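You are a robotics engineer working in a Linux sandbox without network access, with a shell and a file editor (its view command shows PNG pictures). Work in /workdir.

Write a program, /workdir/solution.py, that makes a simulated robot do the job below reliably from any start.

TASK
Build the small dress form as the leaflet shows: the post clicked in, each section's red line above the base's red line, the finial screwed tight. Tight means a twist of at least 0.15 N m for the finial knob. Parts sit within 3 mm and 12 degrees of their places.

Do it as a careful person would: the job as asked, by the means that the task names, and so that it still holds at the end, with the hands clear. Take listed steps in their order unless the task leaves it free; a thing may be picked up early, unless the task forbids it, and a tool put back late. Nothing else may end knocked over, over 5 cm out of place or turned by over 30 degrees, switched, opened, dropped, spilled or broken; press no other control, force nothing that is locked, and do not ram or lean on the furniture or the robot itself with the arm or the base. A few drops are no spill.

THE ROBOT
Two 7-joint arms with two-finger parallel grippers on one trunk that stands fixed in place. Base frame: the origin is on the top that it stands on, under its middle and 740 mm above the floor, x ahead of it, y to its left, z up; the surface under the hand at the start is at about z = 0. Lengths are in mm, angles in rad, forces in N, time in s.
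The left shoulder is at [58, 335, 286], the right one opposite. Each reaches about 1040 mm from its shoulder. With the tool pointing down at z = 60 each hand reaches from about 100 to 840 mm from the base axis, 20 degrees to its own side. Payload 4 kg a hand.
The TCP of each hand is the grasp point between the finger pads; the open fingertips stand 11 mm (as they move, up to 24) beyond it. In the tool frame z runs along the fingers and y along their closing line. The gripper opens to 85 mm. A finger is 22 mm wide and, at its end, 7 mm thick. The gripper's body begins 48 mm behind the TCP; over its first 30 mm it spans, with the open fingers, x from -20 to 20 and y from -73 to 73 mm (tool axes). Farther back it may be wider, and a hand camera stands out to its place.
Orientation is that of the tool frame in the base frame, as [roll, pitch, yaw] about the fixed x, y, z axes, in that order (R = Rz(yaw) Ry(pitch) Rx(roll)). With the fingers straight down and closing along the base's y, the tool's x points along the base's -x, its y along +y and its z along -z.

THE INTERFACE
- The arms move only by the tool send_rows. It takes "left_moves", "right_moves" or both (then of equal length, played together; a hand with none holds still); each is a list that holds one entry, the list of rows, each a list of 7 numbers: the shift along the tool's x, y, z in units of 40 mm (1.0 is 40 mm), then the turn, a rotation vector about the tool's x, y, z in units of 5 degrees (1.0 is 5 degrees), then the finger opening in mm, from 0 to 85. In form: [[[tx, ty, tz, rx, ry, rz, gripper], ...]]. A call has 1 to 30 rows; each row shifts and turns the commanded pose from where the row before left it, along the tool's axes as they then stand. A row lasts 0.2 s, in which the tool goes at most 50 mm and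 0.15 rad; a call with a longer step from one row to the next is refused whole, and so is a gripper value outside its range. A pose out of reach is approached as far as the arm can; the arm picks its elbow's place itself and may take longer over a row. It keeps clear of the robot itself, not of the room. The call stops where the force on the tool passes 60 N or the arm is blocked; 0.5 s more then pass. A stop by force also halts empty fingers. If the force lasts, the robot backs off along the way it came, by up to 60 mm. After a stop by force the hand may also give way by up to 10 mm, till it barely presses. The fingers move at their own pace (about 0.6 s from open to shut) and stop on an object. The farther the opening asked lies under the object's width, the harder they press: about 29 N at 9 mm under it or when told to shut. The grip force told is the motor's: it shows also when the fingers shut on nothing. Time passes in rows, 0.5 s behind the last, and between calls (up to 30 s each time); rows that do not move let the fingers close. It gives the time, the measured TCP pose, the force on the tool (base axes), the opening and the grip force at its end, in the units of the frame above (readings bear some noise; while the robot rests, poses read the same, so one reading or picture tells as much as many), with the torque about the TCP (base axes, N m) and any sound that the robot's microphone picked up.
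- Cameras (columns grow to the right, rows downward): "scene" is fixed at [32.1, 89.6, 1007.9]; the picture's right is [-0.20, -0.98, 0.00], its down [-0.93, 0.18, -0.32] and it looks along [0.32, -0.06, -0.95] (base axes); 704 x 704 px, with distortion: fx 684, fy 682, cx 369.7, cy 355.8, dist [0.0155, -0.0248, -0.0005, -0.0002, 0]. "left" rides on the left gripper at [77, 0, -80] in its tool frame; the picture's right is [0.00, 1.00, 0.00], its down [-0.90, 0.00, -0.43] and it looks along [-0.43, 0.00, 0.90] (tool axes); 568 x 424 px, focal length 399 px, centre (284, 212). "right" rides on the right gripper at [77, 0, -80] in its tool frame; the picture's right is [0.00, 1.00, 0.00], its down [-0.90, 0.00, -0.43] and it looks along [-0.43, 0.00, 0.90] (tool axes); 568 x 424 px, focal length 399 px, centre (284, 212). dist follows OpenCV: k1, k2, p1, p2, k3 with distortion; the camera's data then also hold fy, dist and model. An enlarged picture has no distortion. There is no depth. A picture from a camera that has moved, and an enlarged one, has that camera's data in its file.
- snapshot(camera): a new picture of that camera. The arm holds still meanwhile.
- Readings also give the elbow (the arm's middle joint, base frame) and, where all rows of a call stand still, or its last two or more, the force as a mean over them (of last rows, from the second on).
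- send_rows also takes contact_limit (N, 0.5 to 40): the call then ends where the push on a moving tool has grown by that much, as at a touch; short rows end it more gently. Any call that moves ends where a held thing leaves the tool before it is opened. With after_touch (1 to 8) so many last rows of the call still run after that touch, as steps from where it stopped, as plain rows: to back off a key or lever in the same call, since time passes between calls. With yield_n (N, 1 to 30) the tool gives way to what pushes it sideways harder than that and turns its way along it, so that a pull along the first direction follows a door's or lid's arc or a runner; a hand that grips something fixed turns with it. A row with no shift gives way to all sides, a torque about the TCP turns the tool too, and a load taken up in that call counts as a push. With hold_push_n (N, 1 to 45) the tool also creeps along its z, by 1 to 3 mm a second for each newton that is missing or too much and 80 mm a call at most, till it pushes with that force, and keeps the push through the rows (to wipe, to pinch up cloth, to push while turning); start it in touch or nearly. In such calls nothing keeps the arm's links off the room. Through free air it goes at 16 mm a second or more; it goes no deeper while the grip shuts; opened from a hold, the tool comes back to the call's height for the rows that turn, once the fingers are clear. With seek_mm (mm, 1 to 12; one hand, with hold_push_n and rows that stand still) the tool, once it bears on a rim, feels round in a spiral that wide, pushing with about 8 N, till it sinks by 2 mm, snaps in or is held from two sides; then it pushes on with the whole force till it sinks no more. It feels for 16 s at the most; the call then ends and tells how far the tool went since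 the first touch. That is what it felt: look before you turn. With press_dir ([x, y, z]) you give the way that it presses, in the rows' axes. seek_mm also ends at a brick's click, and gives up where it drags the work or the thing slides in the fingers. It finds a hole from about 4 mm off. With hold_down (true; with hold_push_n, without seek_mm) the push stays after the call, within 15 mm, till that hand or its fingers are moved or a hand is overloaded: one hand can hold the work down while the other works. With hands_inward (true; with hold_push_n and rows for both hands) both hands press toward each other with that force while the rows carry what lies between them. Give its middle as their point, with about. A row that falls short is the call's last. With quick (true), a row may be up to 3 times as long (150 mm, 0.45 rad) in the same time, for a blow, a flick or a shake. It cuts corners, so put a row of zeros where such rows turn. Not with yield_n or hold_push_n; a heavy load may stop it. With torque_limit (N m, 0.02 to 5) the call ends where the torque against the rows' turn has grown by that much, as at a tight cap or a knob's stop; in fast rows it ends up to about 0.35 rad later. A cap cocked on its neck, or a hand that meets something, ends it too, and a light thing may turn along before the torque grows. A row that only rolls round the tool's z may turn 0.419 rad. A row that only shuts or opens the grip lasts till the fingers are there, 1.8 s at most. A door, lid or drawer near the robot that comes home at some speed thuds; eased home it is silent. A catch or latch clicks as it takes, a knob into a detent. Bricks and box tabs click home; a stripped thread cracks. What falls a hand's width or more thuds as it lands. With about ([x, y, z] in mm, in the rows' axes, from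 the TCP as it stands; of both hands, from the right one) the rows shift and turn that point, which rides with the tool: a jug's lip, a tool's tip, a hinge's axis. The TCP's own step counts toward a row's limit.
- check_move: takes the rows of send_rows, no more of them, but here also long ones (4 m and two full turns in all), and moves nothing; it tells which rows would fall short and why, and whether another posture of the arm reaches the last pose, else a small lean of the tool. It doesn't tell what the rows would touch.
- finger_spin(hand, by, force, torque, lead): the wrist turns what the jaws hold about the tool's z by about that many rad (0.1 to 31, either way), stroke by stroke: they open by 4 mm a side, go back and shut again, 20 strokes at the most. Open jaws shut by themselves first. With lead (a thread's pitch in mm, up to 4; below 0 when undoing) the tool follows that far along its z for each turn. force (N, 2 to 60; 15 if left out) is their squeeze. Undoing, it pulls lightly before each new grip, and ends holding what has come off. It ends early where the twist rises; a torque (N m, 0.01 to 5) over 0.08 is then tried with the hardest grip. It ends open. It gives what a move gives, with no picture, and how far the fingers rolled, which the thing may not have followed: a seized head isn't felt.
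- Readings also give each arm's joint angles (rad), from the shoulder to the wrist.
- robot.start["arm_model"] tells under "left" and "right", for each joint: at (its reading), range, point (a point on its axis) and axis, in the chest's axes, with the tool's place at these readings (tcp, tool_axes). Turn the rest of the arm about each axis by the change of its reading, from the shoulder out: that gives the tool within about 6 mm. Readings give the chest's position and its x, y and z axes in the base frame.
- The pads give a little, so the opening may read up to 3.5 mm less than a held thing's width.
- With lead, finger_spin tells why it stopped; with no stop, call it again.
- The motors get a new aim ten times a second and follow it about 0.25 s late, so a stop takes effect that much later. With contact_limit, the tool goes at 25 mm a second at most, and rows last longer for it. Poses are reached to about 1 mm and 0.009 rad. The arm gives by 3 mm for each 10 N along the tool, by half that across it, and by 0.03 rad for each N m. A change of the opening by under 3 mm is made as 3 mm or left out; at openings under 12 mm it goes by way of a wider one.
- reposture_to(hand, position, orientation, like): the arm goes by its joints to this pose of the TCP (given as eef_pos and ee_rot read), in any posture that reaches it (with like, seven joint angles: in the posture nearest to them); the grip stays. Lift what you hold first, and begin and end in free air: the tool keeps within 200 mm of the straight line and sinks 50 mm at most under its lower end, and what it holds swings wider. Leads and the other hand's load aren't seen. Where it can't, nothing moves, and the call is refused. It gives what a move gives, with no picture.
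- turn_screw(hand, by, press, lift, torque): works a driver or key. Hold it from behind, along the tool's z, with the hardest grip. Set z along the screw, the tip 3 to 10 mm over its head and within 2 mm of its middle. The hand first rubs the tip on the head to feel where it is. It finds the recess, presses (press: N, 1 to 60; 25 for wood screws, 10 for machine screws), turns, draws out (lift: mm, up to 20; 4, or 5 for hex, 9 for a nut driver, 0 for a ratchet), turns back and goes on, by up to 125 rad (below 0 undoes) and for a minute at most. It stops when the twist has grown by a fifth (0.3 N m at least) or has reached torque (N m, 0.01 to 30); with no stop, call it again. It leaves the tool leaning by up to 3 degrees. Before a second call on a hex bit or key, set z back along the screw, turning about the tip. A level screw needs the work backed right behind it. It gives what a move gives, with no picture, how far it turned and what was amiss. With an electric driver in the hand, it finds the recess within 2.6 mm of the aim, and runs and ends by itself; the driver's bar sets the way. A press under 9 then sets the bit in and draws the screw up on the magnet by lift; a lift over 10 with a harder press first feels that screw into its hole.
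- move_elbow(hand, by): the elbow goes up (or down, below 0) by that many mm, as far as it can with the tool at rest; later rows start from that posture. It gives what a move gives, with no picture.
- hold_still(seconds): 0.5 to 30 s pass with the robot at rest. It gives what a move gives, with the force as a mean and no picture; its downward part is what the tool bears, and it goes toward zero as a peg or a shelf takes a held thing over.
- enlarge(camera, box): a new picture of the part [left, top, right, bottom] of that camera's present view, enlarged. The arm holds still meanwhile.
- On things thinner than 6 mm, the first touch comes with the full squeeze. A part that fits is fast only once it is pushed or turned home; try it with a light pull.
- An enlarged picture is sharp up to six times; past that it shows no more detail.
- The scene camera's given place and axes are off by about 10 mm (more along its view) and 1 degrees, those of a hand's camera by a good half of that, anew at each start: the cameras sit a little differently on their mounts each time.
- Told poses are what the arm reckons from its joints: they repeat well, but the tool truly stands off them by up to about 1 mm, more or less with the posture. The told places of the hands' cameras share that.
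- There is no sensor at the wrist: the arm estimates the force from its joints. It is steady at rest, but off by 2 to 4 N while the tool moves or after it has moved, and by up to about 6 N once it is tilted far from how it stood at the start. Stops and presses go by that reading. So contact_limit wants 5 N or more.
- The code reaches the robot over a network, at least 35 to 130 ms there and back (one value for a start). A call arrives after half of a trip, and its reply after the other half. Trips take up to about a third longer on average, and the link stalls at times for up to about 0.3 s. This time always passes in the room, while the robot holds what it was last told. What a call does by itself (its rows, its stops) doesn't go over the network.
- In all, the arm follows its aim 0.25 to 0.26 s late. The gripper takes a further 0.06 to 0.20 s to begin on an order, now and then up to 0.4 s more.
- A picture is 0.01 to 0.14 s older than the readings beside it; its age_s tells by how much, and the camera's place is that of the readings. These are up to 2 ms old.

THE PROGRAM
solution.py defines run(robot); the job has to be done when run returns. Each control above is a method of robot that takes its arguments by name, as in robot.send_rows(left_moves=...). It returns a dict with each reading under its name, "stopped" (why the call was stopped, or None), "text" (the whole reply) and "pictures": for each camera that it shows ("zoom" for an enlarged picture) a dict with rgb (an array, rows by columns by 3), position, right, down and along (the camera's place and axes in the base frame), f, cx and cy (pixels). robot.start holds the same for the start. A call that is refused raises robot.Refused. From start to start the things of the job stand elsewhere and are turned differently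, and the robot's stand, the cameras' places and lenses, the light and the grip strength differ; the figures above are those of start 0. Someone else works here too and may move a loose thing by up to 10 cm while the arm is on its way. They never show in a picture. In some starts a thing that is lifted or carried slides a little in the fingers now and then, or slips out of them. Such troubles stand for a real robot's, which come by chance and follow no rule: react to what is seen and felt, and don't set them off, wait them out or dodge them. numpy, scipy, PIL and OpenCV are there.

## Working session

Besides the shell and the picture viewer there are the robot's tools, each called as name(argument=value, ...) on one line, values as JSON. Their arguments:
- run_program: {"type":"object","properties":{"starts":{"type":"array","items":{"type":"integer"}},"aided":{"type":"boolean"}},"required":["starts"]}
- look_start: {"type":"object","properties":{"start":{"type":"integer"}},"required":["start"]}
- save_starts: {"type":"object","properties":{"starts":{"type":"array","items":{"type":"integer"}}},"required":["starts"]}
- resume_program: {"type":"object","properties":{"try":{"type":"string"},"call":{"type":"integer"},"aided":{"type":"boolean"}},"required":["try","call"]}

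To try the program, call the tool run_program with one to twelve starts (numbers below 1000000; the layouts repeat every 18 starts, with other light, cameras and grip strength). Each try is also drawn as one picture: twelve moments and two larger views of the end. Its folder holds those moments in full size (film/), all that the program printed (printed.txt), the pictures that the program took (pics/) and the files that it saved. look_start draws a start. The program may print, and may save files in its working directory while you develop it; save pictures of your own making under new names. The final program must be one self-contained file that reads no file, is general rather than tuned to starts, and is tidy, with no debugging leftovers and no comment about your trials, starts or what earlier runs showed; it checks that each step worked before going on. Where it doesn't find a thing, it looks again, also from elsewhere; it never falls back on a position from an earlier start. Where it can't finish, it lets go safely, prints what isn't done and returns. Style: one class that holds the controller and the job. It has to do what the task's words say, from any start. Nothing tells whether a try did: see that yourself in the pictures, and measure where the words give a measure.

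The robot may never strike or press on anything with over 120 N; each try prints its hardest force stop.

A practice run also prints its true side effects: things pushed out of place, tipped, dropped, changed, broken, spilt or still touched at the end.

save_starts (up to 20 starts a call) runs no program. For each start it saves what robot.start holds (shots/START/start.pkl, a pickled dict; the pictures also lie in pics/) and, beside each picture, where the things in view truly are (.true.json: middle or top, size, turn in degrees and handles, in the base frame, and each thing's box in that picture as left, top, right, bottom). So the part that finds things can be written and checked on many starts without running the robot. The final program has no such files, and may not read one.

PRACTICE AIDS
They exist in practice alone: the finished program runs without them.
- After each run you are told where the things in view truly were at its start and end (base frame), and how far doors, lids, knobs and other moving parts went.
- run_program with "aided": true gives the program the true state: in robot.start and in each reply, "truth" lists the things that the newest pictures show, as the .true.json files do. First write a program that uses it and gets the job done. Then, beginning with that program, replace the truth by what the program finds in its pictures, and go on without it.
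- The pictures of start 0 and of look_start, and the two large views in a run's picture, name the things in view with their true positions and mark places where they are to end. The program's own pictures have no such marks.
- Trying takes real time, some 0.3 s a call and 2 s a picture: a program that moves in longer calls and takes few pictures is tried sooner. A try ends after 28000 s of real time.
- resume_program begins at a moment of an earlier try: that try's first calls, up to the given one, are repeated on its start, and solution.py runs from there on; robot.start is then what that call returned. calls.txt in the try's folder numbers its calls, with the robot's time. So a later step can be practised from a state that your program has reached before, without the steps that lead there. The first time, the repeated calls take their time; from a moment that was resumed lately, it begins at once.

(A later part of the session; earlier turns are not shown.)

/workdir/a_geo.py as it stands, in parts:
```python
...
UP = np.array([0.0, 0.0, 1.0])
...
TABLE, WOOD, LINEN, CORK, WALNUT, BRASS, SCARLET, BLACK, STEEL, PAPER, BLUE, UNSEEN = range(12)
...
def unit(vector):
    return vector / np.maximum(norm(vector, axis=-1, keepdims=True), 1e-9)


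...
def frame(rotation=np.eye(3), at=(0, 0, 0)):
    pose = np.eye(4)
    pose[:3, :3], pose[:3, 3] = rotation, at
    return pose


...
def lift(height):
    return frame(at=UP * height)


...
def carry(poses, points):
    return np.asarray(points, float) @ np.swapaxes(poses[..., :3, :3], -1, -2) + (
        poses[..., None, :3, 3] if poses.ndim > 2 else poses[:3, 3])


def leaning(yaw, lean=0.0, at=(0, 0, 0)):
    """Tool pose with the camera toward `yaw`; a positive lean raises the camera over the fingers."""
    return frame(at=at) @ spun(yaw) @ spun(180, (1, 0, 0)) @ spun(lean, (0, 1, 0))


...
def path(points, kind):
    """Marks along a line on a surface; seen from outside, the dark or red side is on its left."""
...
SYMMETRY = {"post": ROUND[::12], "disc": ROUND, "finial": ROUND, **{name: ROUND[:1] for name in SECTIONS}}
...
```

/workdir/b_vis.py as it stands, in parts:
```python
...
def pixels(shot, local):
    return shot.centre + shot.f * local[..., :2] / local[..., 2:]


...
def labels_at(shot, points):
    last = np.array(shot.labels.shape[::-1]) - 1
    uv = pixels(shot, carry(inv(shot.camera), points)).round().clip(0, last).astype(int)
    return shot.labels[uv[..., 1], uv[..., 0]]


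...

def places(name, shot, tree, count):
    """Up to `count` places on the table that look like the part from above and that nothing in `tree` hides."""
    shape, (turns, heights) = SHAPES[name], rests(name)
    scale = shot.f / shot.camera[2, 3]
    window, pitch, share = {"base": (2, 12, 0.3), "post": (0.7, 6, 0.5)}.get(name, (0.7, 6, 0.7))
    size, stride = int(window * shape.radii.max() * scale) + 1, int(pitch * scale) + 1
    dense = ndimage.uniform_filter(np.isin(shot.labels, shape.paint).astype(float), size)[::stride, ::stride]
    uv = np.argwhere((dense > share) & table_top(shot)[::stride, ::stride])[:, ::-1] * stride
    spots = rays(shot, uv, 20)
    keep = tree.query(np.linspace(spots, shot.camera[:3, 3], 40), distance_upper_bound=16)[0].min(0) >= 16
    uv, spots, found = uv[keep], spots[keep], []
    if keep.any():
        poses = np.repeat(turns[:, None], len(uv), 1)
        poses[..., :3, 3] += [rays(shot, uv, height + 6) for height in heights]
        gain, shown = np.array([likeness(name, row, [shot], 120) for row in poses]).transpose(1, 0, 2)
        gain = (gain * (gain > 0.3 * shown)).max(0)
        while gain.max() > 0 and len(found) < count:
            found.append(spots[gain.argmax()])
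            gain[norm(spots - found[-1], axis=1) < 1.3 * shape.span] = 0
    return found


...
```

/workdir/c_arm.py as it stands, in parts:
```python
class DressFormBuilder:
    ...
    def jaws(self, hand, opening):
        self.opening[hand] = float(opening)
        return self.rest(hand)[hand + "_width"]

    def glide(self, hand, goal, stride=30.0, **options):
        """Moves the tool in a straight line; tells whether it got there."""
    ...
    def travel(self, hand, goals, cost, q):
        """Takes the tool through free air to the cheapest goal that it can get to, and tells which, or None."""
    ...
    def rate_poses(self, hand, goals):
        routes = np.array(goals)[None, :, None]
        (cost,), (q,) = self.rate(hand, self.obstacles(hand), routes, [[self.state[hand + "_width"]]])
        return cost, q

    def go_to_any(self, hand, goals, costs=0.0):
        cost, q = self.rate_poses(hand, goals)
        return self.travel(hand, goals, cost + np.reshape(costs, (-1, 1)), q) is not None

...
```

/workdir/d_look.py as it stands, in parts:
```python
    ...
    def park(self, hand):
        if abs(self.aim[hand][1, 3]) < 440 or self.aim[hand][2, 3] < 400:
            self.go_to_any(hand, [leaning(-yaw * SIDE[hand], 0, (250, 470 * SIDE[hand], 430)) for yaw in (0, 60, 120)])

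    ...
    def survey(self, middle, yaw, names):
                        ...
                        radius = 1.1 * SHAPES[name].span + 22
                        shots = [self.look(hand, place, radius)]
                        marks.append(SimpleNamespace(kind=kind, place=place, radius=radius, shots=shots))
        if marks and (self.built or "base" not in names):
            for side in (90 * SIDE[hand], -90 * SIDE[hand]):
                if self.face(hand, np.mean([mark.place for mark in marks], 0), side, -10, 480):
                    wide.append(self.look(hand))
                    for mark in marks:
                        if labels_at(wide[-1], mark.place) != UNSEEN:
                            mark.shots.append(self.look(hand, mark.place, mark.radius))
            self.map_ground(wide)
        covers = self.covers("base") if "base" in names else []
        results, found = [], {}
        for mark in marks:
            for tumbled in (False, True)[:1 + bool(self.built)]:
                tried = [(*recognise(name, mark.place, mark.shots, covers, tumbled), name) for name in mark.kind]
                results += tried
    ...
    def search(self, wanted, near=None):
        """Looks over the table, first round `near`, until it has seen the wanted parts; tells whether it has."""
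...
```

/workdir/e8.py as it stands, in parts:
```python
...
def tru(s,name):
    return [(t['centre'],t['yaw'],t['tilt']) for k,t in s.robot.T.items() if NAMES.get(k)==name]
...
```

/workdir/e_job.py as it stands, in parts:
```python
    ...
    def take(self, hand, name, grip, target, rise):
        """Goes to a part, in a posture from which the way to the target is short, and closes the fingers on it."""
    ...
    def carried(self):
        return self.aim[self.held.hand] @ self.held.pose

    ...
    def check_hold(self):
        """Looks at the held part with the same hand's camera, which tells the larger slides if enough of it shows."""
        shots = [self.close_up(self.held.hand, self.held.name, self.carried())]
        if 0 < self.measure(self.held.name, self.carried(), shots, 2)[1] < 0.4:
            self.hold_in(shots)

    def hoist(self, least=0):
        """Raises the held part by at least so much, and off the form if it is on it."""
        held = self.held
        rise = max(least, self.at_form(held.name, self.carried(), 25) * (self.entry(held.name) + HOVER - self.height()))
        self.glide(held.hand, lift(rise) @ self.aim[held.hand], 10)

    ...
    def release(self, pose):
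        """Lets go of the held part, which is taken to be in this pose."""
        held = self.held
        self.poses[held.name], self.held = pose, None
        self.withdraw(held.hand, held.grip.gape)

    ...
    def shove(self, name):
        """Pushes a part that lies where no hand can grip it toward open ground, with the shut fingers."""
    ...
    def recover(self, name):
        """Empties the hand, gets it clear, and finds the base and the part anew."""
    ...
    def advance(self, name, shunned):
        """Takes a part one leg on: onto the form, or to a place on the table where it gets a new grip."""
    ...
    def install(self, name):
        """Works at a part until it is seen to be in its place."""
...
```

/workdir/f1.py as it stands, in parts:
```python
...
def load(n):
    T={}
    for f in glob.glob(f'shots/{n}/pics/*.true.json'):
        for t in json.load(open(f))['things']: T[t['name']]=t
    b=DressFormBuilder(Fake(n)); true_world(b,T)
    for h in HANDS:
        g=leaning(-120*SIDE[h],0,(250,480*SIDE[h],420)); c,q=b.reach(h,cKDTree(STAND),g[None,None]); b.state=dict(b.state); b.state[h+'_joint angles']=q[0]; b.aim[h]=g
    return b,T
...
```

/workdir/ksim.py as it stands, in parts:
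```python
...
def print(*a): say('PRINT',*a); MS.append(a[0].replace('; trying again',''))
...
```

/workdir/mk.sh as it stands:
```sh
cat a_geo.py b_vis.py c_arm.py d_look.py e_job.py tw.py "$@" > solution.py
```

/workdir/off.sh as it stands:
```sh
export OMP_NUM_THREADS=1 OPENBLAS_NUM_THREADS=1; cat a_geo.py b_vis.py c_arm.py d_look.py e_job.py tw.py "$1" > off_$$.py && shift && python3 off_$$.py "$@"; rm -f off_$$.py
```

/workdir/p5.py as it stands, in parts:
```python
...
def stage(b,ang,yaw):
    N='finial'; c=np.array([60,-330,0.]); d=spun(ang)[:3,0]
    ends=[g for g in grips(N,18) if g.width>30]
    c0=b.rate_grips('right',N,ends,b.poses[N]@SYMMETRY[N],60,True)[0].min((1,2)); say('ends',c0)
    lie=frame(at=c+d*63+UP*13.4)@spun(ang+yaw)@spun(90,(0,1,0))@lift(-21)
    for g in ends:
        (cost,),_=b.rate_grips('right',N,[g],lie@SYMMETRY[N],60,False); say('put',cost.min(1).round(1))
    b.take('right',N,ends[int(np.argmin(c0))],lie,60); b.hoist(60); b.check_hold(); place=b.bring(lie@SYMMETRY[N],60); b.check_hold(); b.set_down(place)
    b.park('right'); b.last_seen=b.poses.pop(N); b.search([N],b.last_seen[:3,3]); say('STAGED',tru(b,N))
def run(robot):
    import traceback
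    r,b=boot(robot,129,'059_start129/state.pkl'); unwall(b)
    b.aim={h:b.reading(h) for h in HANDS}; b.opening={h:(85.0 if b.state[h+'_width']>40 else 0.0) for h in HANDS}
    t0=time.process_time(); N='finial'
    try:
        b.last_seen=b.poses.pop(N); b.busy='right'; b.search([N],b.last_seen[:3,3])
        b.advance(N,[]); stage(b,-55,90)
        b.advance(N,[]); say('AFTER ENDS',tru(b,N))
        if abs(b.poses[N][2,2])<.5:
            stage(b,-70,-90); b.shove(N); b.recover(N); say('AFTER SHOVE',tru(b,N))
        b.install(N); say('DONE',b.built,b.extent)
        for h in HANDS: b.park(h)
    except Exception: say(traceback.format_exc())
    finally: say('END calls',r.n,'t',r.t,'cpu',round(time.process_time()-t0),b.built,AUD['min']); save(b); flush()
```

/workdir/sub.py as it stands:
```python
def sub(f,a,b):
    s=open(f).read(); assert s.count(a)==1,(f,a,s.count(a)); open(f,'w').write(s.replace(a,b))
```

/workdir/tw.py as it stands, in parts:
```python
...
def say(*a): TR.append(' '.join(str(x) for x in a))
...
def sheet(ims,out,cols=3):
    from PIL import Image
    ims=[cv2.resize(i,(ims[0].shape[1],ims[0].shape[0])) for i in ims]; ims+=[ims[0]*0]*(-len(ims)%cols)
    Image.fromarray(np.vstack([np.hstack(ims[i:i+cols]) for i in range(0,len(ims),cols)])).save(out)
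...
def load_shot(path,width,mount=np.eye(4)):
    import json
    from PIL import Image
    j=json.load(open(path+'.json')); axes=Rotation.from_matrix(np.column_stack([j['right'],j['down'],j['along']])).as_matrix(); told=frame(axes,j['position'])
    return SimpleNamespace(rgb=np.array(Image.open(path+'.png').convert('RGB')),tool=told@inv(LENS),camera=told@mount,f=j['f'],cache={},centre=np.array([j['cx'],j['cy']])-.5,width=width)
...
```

```bash
cd /workdir; grep -v "^    fit\|   -> \|survey\|jaws\|  way \|NEAR" runs/066_start129/trace.txt | cut -c1-400 | sed -n 1,70p
```

```text
    BASE 1 [221.0, -95.0, 14.0]
right -55 25 1 30 no way
right -55 25 1 45 no way
right -55 25 1 55 no way
right -55 25 1 55 no way
right -55 25 1 65 no way
right -55 25 -1 30 no way
right -55 25 -1 45 no way
right -55 25 -1 55 no way
right -55 25 -1 55 no way
right -55 25 -1 65 no way
right -55 85 1 0 no way
right hand would fall short: row 16, 17, 18, 19, 20, 21, 22, 23, 24, 25, 26, 27, 28, 29, 30 (row 16: the arm would meet the robot's body; short by 3.0 mm and 0.0 rad; no clear posture reaches the last pose from here)
right ang -55 z 85 cam up lean 30 w 45 TCP r 91 gap -5 [  85.    0. -105.   28.] | row 16: the arm would meet the robot's body
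right ang -55 z 85 cam up lean 45 w 45 TCP r 74 gap 12 [ 8. 26. 18.  4.] | row 21: the arm would meet the robot's body
right ang -55 z 85 cam up lean 55 w 45 TCP r 77 gap 14 [ 8. 26. 18.  4.] | row 20: the arm would meet the robot's body
right ang -55 z 85 cam up lean 55 w 0 TCP r 84 gap 13 [ 8.  4. 20.  4.] | row 18: the arm would meet the robot's body
right ang -55 z 85 cam up lean 65 w 45 TCP r 77 gap 14 [ 8. 26. 18.  4.] | row 20: the arm would meet the robot's body
right -55 85 -1 0 no way
right ang -55 z 85 cam down lean 30 w 45 TCP r 74 gap 14 [ -8. -26.  18.   4.] | row 21: the arm would meet the robot's body
right ang -55 z 85 cam down lean 45 w 45 TCP r 77 gap 15 [ -8. -26.  18.   4.] | row 20: the arm would meet the robot's body
right ang -55 z 85 cam down lean 55 w 45 TCP r 77 gap 14 [ -8. -26.  18.   4.] | row 20: the arm would meet the robot's body
right ang -55 z 85 cam down lean 55 w 0 TCP r 84 gap 13 [-8.  4. 20.  4.] | row 18: the arm would meet the robot's body
right ang -55 z 85 cam down lean 65 w 45 TCP r 77 gap 14 [ -8. -26.  18.   4.] | row 20: the arm would meet the robot's body
right ang 0 z 35 cam up lean 30 w 45 TCP r 90 gap -5 [  85.    0. -105.   28.] | row 16: the arm would meet the robot's body
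right ang 0 z 35 cam up lean 45 w 45 TCP r 71 gap 9 [  8. -26.  18.   4.] | row 22: the arm would meet the robot's body
right 0 35 1 55 no way
right 0 35 1 55 no way
right 0 35 1 65 no way
right ang 0 z 35 cam down lean 30 w 45 TCP r 77 gap 17 [ -8. -26.  18.   4.] | row 20: joint 4 at its end (1 is at the shoulder)
right ang 0 z 35 cam down lean 45 w 45 TCP r 71 gap 9 [ -8. -26.  18.   4.] | row 22: the arm would meet the robot's body
right 0 35 -1 55 no way
right 0 35 -1 55 no way
right 0 35 -1 65 no way
left ang 20 z 35 cam up lean 30 w 45 TCP r 90 gap -5 [  85.    0. -105.   28.] | row 16: the arm would meet the robot's body
left ang 20 z 35 cam up lean 45 w 45 TCP r 71 gap 9 [  8. -26.  18.   4.] | row 22: the arm would meet the robot's body
left 20 35 1 55 no way
left 20 35 1 55 no way
left 20 35 1 65 no way
left ang 20 z 35 cam down lean 30 w 45 TCP r 67 gap 8 [ -8. -26.  18.   4.] | row 23: the arm would meet the robot's body
left ang 20 z 35 cam down lean 45 w 45 TCP r 71 gap 9 [ -8. -26.  18.   4.] | row 22: the arm would meet the robot's body
left 20 35 -1 55 no way
left 20 35 -1 55 no way
left 20 35 -1 65 no way
```

```bash
cd /workdir && python3 - <<'E'
s=open('p5.py').read()
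a=s.index("    for g in ends:"); z=s.index("def run(")
s=s[:a]+'''    b.take('right',N,ends[int(np.argmin(c0))],lie,60); b.hoist(60); b.check_hold()
    goals=[lift(1.5)@lie@S@inv(b.held.pose) for S in SYMMETRY[N]]; goals=[g for g in goals if .6<-g[:3,2]@d<.8 and g[2,2]<0]
    g=goals[0]; b.opening['right']=0.0
    cost,q=b.rate_poses('right',[g@lift(-70)]); say('go',b.travel('right',[g@lift(-70)],cost,q))
    b.glide('right',frame(at=d*25)@g,6); b.glide('right',frame(at=-d*4)@g,3,contact_limit=8); say('at',norm((carry(b.carried(),UP*21)-c)[:2]),b.carried()[:3,3])
    b.release(b.carried())
    b.park('right'); b.last_seen=b.poses.pop(N); b.search([N],b.last_seen[:3,3])
    for i in range(2):
        rr=norm((carry(b.poses[N],UP*21)-c)[:2]); say('STAGED r',rr,tru(b,N))
        if rr<62: break
        d2=unit((carry(b.poses[N],UP*21)-c)*[1,1,0]); t=leaning(np.degrees(np.arctan2(d2[1],d2[0]))+180,45,c+d2*(rr+30)+UP*13)@lift(-24)
        if t[:3,2]@d2>0: t=leaning(np.degrees(np.arctan2(d2[1],d2[0]))+180,-45,c+d2*(rr+30)+UP*13)@lift(-24)
        b.jaws('right',0); say('push',b.go_to_any('right',[t@lift(-70)])); b.glide('right',t,6); b.glide('right',frame(at=-d2*(rr+30-78))@t,1,contact_limit=6); b.glide('right',b.aim['right']@lift(-70),8)
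        b.park('right'); b.last_seen=b.poses.pop(N); b.search([N],b.last_seen[:3,3])
'''+s[z:]
open('p5.py','w').write(s)
E
sh mk.sh e8.py au.py p5.py
```

```text
(no output)
```

resume_program(try="059_start129", call=707, aided=true)

```text
start 129: the program ran to its end; ended at 2221 s after 305 calls; force stops 0; side effects: none; picture: runs/067_start129/film.png
truly, at the start (base frame, mm): dress form base middle [221.0, -95.0, 14.0], turned 166.0 degrees; hip section middle [214.0, 281.0, 32.0], turned -2.0 degrees; waist section middle [316.0, 118.0, 32.0], turned -99.0 degrees; bust section middle [201.0, 90.0, 30.0], turned -25.0 degrees; shoulder section middle [351.0, 247.0, 33.0], turned 17.0 degrees; neck disc middle [212.0, -306.0, 14.0], turned 145.0 degrees; form post middle [275.0, -344.0, 27.0], turned 1.0 degrees; finial knob middle [171.0, -444.0, 22.0], turned 145.0 degrees; dress form leaflet middle [484.0, -108.0, 133.0], turned -88.0 degrees; torso parts board middle [252.0, 160.0, 5.0], turned -90.0 degrees; post parts board middle [230.0, -345.0, 14.0], turned -89.0 degrees; blue sample shorts middle [249.0, 443.0, 31.0], its own corners (two of the hem, then the upper outer ends) [[208.0, 403.0, 1.0], [335.0, 431.0, 2.0], [300.0, 480.0, 2.0], [164.0, 490.0, 1.0]], the middle of its top edge [253.0, 551.0, 4.0], 23% lying open
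truly, at the end (base frame, mm): dress form base middle [221.0, -95.0, 14.0], turned 166.0 degrees; hip section middle [220.0, -96.0, 77.0], turned 168.0 degrees; waist section middle [221.0, -96.0, 122.0], turned 168.0 degrees; bust section middle [222.0, -93.0, 165.0], turned 168.0 degrees; shoulder section middle [221.0, -94.0, 210.0], turned 169.0 degrees; neck disc middle [221.0, -94.0, 239.0], turned -131.0 degrees; form post middle [221.0, -95.0, 132.0], turned -12.0 degrees; finial knob middle [83.0, -385.0, 13.0], turned 109.0 degrees; post parts board middle [231.0, -344.0, 14.0], turned -89.0 degrees
```

```bash
cd /workdir; grep -v "^    fit\|   -> \|survey\|steer\|contact" runs/067_start129/trace.txt | cut -c1-190 | sed -n 13,90p
```

```text
    rec finial 3 0.82 [ 171.6 -435.    23.1] tilt 79.0 yaw -28.9
ends [0.9  0.62]
[58 t1719] take right finial . . 60
    jaws 0 34.0 26.8
    carry len 51 chord 51 z [97. 77.] max 97 joints 1.0
go 0
at 58.999999999999964 [  76.64 -390.38   14.9 ]
    release [  76.64 -390.38   14.9 ] [-1.5, 0.7, -0.5]
[81 t1758] search ['finial'] [  77. -390.   15.]
    rec finial 3 0.55 [  93.2 -384.8   14.7] tilt 93.0 yaw 126.0
STAGED r 63.88910279956596 [([94.0, -383.0, 14.0], 131.0, 93)]
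    jaws 0 0.0 21.8
push True
[102 t1807] search ['finial'] [  80. -395.   14.]
    rec finial 3 0.52 [  91.4 -382.3   15.4] tilt 93.4 yaw -54.1
STAGED r 60.84067212977592 [([92.0, -380.0, 13.0], 137.0, 93)]
  plan right y0 L0 [  0. -18.  17.] w 34.0 52 [ 364.8 -389.4   13.5] tilt 82.0 yaw -150.0
[115 t1829] take right finial . . 60
    jaws 0 34.0 26.4
     ! 130 1870.7 send_rows ["right hand out of reach, approached as far as the arm can: row 1 (row 1: the arm would meet the robot's body; short by 6.0 mm and 0.0 rad)"]
[131 t1871] bring . 60
    carry len 309 chord 276 z [29. 91.] max 98 joints 6.0
[144 t1891] set_down .
    release [ 356.39 -374.81    8.82] [-0.5, 0.8, 2.0]
[150 t1903] search ['finial'] [ 356. -375.   11.]
    rec finial 3 0.78 [ 365.1 -389.    14.2] tilt 79.3 yaw -149.6
AFTER ENDS [([366.0, -388.0, 13.0], -141.0, 80)]
ends [1.75 0.42]
[165 t1936] take right finial . . 60
    jaws 0 33.7 26.4
    carry len 277 chord 269 z [89. 77.] max 89 joints 5.3
go 0
at 59.00000000000002 [  99.91 -378.26   14.9 ]
    release [  99.91 -378.26   14.9 ] [-0.4, -1.5, -2.8]
[195 t1987] search ['finial'] [ 100. -378.   15.]
Traceback (most recent call last):
  File "solution.py", line 1958, in run
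    stage(b,-70,-90); b.shove(N); b.recover(N); say('AFTER SHOVE',tru(b,N))
    ~~~~~^^^^^^^^^^^
  File "solution.py", line 1942, in stage
    rr=norm((carry(b.poses[N],UP*21)-c)[:2]); say('STAGED r',rr,tru(b,N))
                   ~~~~~~~^^^
KeyError: 'finial'

END calls 305 t 2221.3 cpu 144 ['post', 'hip', 'waist', 'bust', 'shoulder', 'disc'] {'stand': 124.8, 'arm': 291.4, 'joint': 9.8, 'room': 8.1}
```

```bash
cd /workdir && grep -A40 "^\[195 " runs/067_start129/trace.txt | cut -c1-120 | head -50; cat > f68.py <<'E'
import glob,os
P=np.array([83,-385,13.]); ims=[]
st=pickle.load(open('/workdir/runs/067_start129/state.pkl','rb'))
fs=sorted(glob.glob('/workdir/runs/067_start129/pics/*.json'),key=lambda f:int(os.path.basename(f).split('_')[0]))
for f in fs:
    n=int(os.path.basename(f).split('_')[0])
    if n<900 or 'true' in f: continue
    s=load_shot(f[:-5],85); l=carry(inv(s.camera),P); uv=pixels(s,l)
    if l[2]>0 and (0<uv).all() and (uv<s.rgb.shape[1::-1]).all():
        im=np.ascontiguousarray(s.rgb); cv2.circle(im,tuple(int(x) for x in uv),int(25*s.f/l[2]),(255,0,0),1); cv2.putText(im,str(n),(5,26),0,.9,(255,255,0),2); ims.append(cv2.resize(im,(426,318))); print(n,s.camera[:3,3],end='; ')
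sheet(ims[:16],'v/x.png',4)
E
sh off.sh f68.py
```

```text
[195 t1987] search ['finial'] [ 100. -378.   15.]
[195 t1987] survey [ 260. -378.] 0 ['finial']
   -> survey []
[207 t2012] survey [ 260. -378.] 90.0 ['finial']
   -> survey []
[220 t2042] survey (260, -380) 60 ['finial']
   -> survey []
[233 t2070] survey (310, -240) 0 ['finial']
   -> survey []
[246 t2098] survey (300, -520) 0 ['finial']
   -> survey []
[258 t2122] survey (400, -330) 0 ['finial']
   -> survey []
[273 t2156] survey (140, -160) 120 ['finial']
   -> survey []
[278 t2170] survey (270, -60) 90 ['finial']
   -> survey []
[281 t2174] survey (270, 60) -90 ['finial']
   -> survey []
[286 t2183] survey (140, 160) -120 ['finial']
   -> survey []
[291 t2195] survey (310, 240) 0 ['finial']
   -> survey []
[295 t2204] survey (400, 330) 0 ['finial']
   -> survey []
[298 t2209] survey (260, 380) -60 ['finial']
   -> survey []
[302 t2216] survey (300, 520) 0 ['finial']
   -> survey []
   -> search False
Traceback (most recent call last):
  File "solution.py", line 1958, in run
    stage(b,-70,-90); b.shove(N); b.recover(N); say('AFTER SHOVE',tru(b,N))
    ~~~~~^^^^^^^^^^^
  File "solution.py", line 1942, in stage
    rr=norm((carry(b.poses[N],UP*21)-c)[:2]); say('STAGED r',rr,tru(b,N))
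                   ~~~~~~~^^^
KeyError: 'finial'

END calls 305 t 2221.3 cpu 144 ['post', 'hip', 'waist', 'bust', 'shoulder', 'disc'] {'stand': 124.8, 'arm': 291.4, 'join
900 [ 163.1 -479.    30. ]; 905 [ 163.  -478.3   33. ]; 929 [ 361.5 -375.   620.4]; 934 [ 364.  -664.2  411.2]; 938 [ 362.9 -107.4  411.1]; 974 [ 265.4 -379.   620.1]; 975 [ 265.4 -378.9  620. ]; 977 [  89.9 -666.4  410.9]; 978 [  89.9 -666.3  410.8]; 981 [  90.4 -109.7  410.3]; 982 [  90.6 -109.7  410.4]; 986 [ 261.6 -373.2  620.1]; 987 [ 261.6 -373.3  620.1]; 990 [  88.6 -664.1  410.4]; 991 [  88.7 -664.   410.4]; 994 [  88.3 -106.8  410.3]; 995 [  88.5 -106.8  410.4]; 999 [ 262.4 -375.   619.7]; 1000 [ 262.3 -375.1  619.7]; 1003 [  94.  -666.2  410.3]; 1004 [  94.1 -666.2  410.3]; 1007 [  94.  -109.1  410.9]; 1008 [  94.3 -109.1  411. ]; 1013 [ 314.4 -240.3  619.7]; 1014 [ 314.3 -240.4  619.8]; 1017 [  93.7 -663.9  411. ]; 1018 [  94.  -663.8  411.1]; 1021 [  93.1 -107.   410.9]; 1022 [  93.3 -106.9  410.8]; 1026 [ 305.2 -520.3  620.1]; 1027 [ 305.1 -520.3  620.1]; 1029 [  89.6 -669.5  410.4]; 1030 [  89.5 -669.5  410.7]; 1033 [  89.1 -112.5  411.3]; 1034 [  89.4 -112.4  411.3]; 1039 [ 404.9 -330.2  619.9]; 1040 [ 404.9 -330.1  620. ]; 1043 [  83.5 -668.6  410.6]; 1044 [  83.9 -668.6  410.7]; 1048 [  84.3 -111.4  410.8]; 1049 [  84.5 -111.3  410.7]; 1054 [ 136.8 -155.6  619.8]; 1057 [269.5 -55.2 619.9]; 
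```

View /workdir/v/x.png

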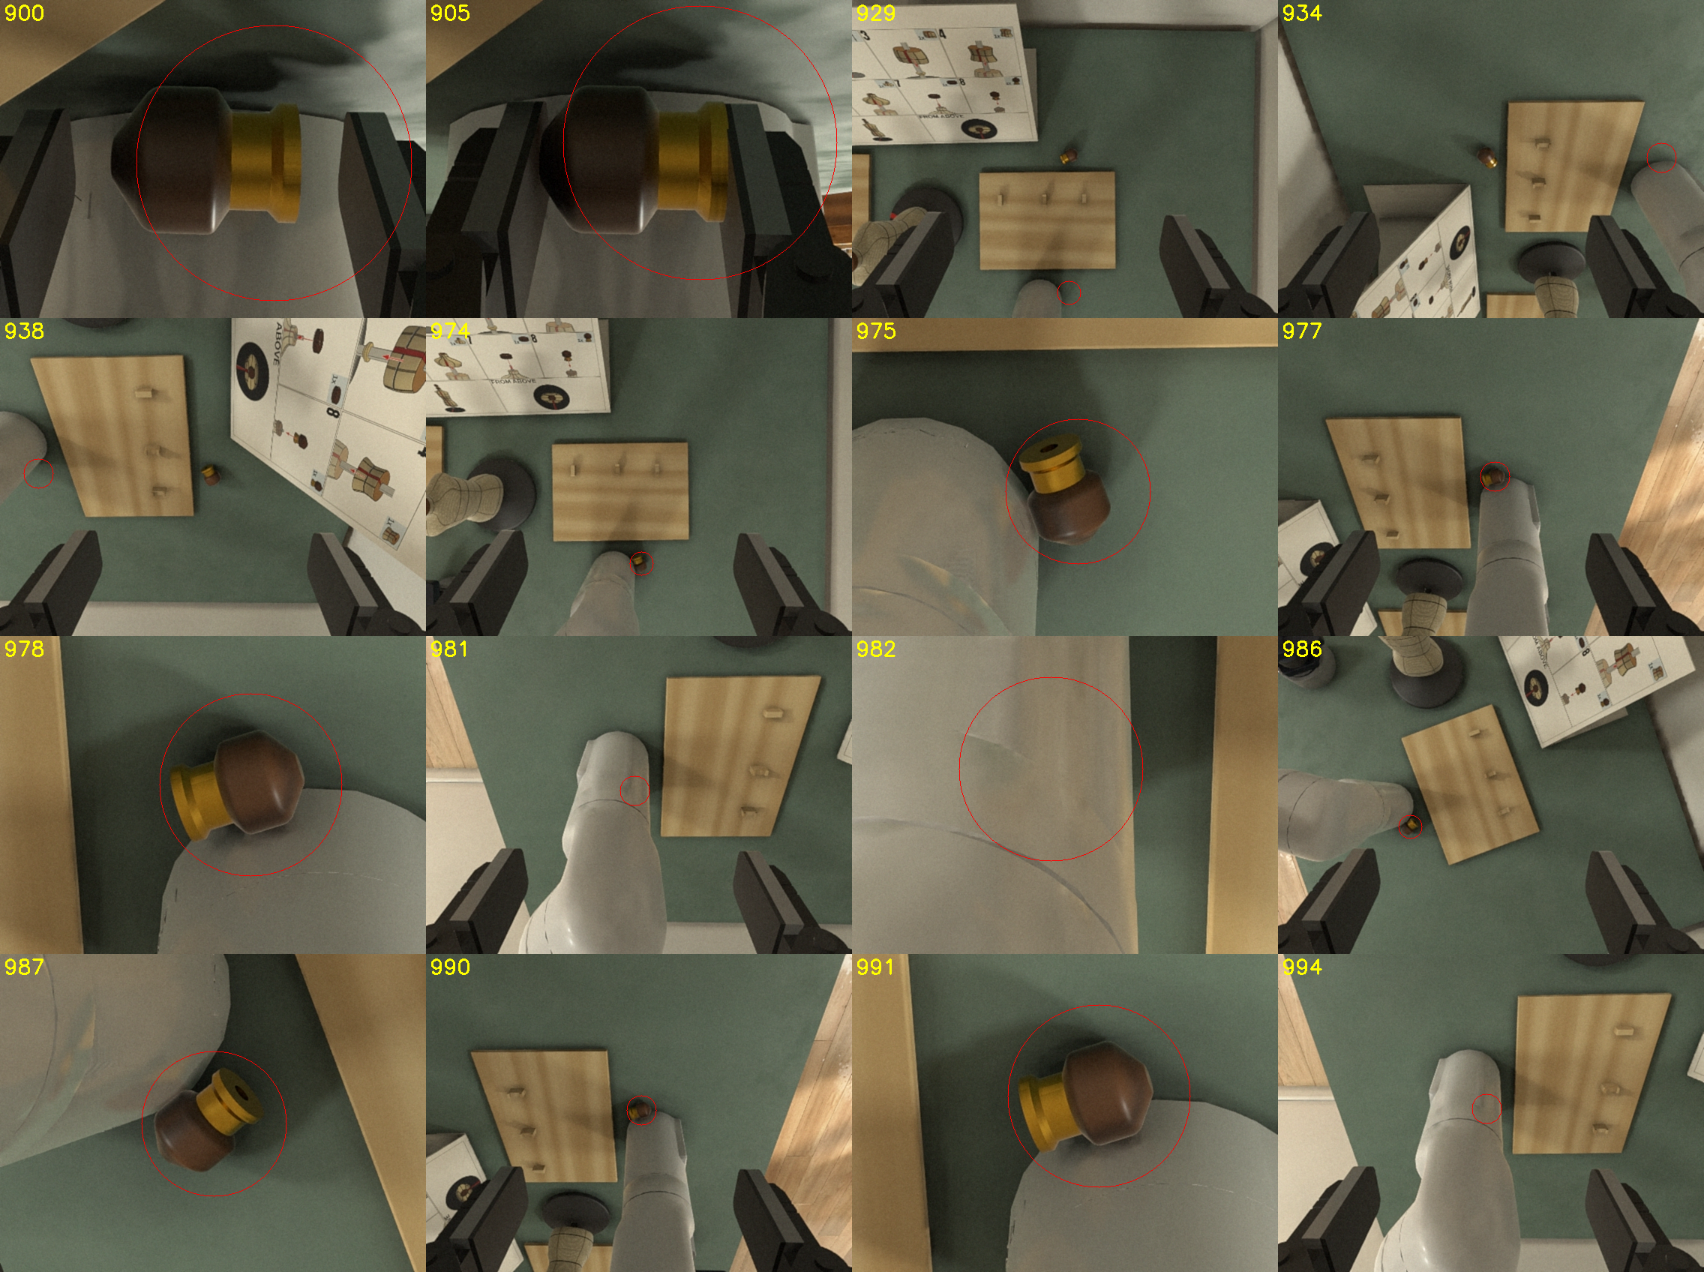

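```bash
cd /workdir && cat > ed13.py <<'E'
from sub import sub
sub('b_vis.py','''def places(name, shot, tree, count):
''','''def in_sight(spots, shot, tree, margin):
    """Whether the line from the camera to each spot passes everything in `tree` by the margin."""
    return tree.query(np.linspace(spots, shot.camera[:3, 3], 40), distance_upper_bound=margin)[0].min(0) >= margin


def places(name, shot, tree, count):
''')
sub('b_vis.py','keep = tree.query(np.linspace(spots, shot.camera[:3, 3], 40), distance_upper_bound=16)[0].min(0) >= 16','keep = in_sight(spots, shot, tree, 16)')
sub('d_look.py','if labels_at(wide[-1], mark.place) != UNSEEN:','if labels_at(wide[-1], mark.place) != UNSEEN and in_sight(mark.place, wide[-1], tree, 9):')
E
python3 ed13.py; python3 - <<'E'
s=open('p5.py').read()
a=s.index("        b.advance(N,[]); stage(b,-55,90)"); z=s.index("        b.install(N)")
s=s[:a]+'''        b.advance(N,[])
        for ang,yaw in ((-70,-90),(-30,90)):
            stage(b,ang,yaw)
            for i in range(3):
                b.shove(N); b.recover(N); rr=norm((carry(b.poses[N],UP*21)-(60,-330,0))[:2]); say('AFTER SHOVE',rr,tru(b,N))
                if rr>75: break
            if abs(b.poses[N][2,2])>.5: break
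'''+s[z:]
open('p5.py','w').write(s)
E
sh mk.sh e8.py au.py p5.py
```

```text
(no output)
```

resume_program(try="059_start129", call=707, aided=true)

```text
start 129: the program ran to its end; ended at 1943 s after 160 calls; force stops 0; side effects: none; picture: runs/068_start129/film.png
truly, at the start (base frame, mm): dress form base middle [221.0, -95.0, 14.0], turned 166.0 degrees; hip section middle [214.0, 281.0, 32.0], turned -2.0 degrees; waist section middle [316.0, 118.0, 32.0], turned -99.0 degrees; bust section middle [201.0, 90.0, 30.0], turned -25.0 degrees; shoulder section middle [351.0, 247.0, 33.0], turned 17.0 degrees; neck disc middle [212.0, -306.0, 14.0], turned 145.0 degrees; form post middle [275.0, -344.0, 27.0], turned 1.0 degrees; finial knob middle [171.0, -444.0, 22.0], turned 145.0 degrees; dress form leaflet middle [484.0, -108.0, 133.0], turned -88.0 degrees; torso parts board middle [252.0, 160.0, 5.0], turned -90.0 degrees; post parts board middle [230.0, -345.0, 14.0], turned -89.0 degrees; blue sample shorts middle [249.0, 443.0, 31.0], its own corners (two of the hem, then the upper outer ends) [[208.0, 403.0, 1.0], [335.0, 431.0, 2.0], [300.0, 480.0, 2.0], [164.0, 490.0, 1.0]], the middle of its top edge [253.0, 551.0, 4.0], 23% lying open
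truly, at the end (base frame, mm): dress form base middle [221.0, -95.0, 14.0], turned 166.0 degrees; bust section middle [222.0, -93.0, 165.0], turned 168.0 degrees; shoulder section middle [221.0, -94.0, 210.0], turned 169.0 degrees; neck disc middle [221.0, -94.0, 239.0], turned -131.0 degrees; form post middle [221.0, -95.0, 132.0], turned -12.0 degrees; finial knob middle [43.0, -412.0, 13.0], turned 88.0 degrees; post parts board middle [231.0, -345.0, 14.0], turned -89.0 degrees; blue sample shorts middle [249.0, 443.0, 31.0], its own corners (two of the hem, then the upper outer ends) [[208.0, 403.0, 1.0], [335.0, 431.0, 2.0], [300.0, 480.0, 2.0], [164.0, 490.0, 1.0]], the middle of its top edge [253.0, 551.0, 4.0], 23% lying open
```

```bash
cd /workdir; grep -v "^    fit\|   -> \|survey\|steer" runs/068_start129/trace.txt | cut -c1-190 | sed -n 13,110p
```

```text
    release [ 164.39 -449.19   20.35] [-0.9, -0.7, -0.7]
[46 t1705] search ['finial'] [ 164. -449.   20.]
    rec finial 3 0.81 [ 172.4 -435.1   22.8] tilt 79.0 yaw 151.5
ends [0.71 0.45]
[59 t1728] take right finial . . 60
    jaws 0 33.7 27.0
    carry len 74 chord 74 z [96. 77.] max 96 joints 4.5
go 0
at 59.00000000000002 [  99.91 -378.26   14.9 ]
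    release [  99.91 -378.26   14.9 ] [-0.1, -1.4, -1.5]
[94 t1792] search ['finial'] [ 100. -378.   15.]
    rec finial 2 0.72 [  83.3 -387.6   13.6] tilt 94.2 yaw -73.5
STAGED r 62.03446789626496 [([83.0, -385.0, 13.0], 108.0, 93)]
    jaws 0 0.0 21.7
    way right 4 0 5 0.1
push True
[116 t1846] search ['finial'] [  99. -382.   15.]
    rec finial 2 0.73 [  83.2 -387.3   13.7] tilt 94.0 yaw -72.7
STAGED r 61.750333128721266 [([83.0, -385.0, 13.0], 108.0, 93)]
[127 t1865] shove finial
    jaws 0 0.0 20.2
    way right 12 0 5 0.2
[135 t1895] recover finial
[144 t1915] locate finial
[146 t1922] search ['finial'] [  99. -382.   15.]
    rec finial 2 0.68 [  42.2 -416.1    9.3] tilt 92.7 yaw -90.4
AFTER SHOVE 88.86927289859462 [([43.0, -412.0, 13.0], 88.0, 93)]
ends [inf inf]
[159 t1940] take right finial . . 60
Traceback (most recent call last):
  File "solution.py", line 1962, in run
    stage(b,ang,yaw)
    ~~~~~^^^^^^^^^^^
  File "solution.py", line 1939, in stage
    b.take('right',N,ends[int(np.argmin(c0))],lie,60); b.hoist(60); b.check_hold()
    ~~~~~~^^^^^^^^^^^^^^^^^^^^^^^^^^^^^^^^^^^^^^^^^^^
  File "solution.py", line 1814, in w
    say(f'[{s.robot.n} t{s.robot.t:.0f}]',_n,*map(show,a)); r=_f(s,*a,**k)
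                                                              ~~^^^^^^^^^^
  File "solution.py", line 1366, in take
    raise Mishap("the way to it is barred")
<run_path>.Mishap: the way to it is barred

END calls 160 t 1942.6 cpu 92 ['post', 'hip', 'waist', 'bust', 'shoulder', 'disc'] {'stand': 94.0, 'arm': 257.9, 'joint': 9.3, 'room': 8.4}
```

```bash
cd /workdir && ls && cat fin.sh && cat mk.sh && cat a.sh && wc -l a_geo.py b_vis.py c_arm.py d_look.py e_job.py z_run.py
```

```text
a.sh
a_geo.py
au.py
b_vis.py
bak30
bak33
bak37
bak38
bak44
bak49
bak50
bak51
bak59
bak63
c_arm.py
c_arm_v1.py
core.py
d_job.py
d_job_old.py
d_look.py
dbg.py
e1.py
e10.py
e11.py
e12.py
e2.py
e3.py
e4.py
e5.py
e6.py
e7.py
e8.py
e9.py
e_job.py
e_job_v1.py
ed1.py
ed10.py
ed11.py
ed12.py
ed13.py
ed2.py
ed3.py
ed4.py
ed5.py
ed6.py
ed7.py
ed8.py
ed9.py
f1.py
f10.py
f11.py
f12.py
f13.py
f14.py
f15.py
f16.py
f17.py
f18.py
f19.py
f2.py
f20.py
f21.py
f22.py
f23.py
f24.py
f25.py
f26.py
f27.py
f28.py
f29.py
f3.py
f30.py
f31.py
f32.py
f33.py
f34.py
f35.py
f4.py
f5.py
f6.py
f60.py
f61.py
f62.py
f63.py
f64.py
f65.py
f66.py
f67.py
f68.py
f7.py
f8.py
f9.py
fin.sh
g1.py
g2.py
g3.py
g4.py
g5.py
g6.py
g7.py
ksim.py
lib0.py
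lint.py
mk.sh
o1.txt
o2.txt
o63_0.txt
o63_1.txt
o63_2.txt
o63_3.txt
off.py
off.sh
p1.py
p2.py
p3.py
p4.py
p5.py
p6.py
pics
rs.sh
runs
s.sh
secposes.pkl
shapefit.py
shots
solution.py
start0
sub.py
t1.py
t2.py
t3.py
t4.py
t5.pkl
t5.py
t6.py
t7.py
t8.py
tile.py
tw.py
v
vis.py
z_run.py
python3 - <<'P'
import re
t=''.join(open(f).read() for f in 'a_geo.py b_vis.py c_arm.py d_look.py e_job.py z_run.py'.split())
open('solution.py','w').write(re.sub(r'\n{4,}','\n\n\n',t))
P
python3 lint.py solution.py
cat a_geo.py b_vis.py c_arm.py d_look.py e_job.py tw.py "$@" > solution.py
# audit summary of a batch: sh a.sh 059
for d in runs/$1_start*; do echo "== $d $(tail -1 $d/trace.txt | cut -c1-110) $(tail -1 $d/trace.txt | grep -c finial)"; grep "PRINT\|heard: pop\|out of reach\|passed its limit\|Error\|crack\|leant\|blocked\|refused\|NOREACH" $d/trace.txt | grep -v "is built" | cut -c1-175 | head -10; grep BASE $d/trace.txt | tail -n +2; done
  345 a_geo.py
  336 b_vis.py
  328 c_arm.py
  190 d_look.py
  540 e_job.py
    4 z_run.py
 1743 total
```

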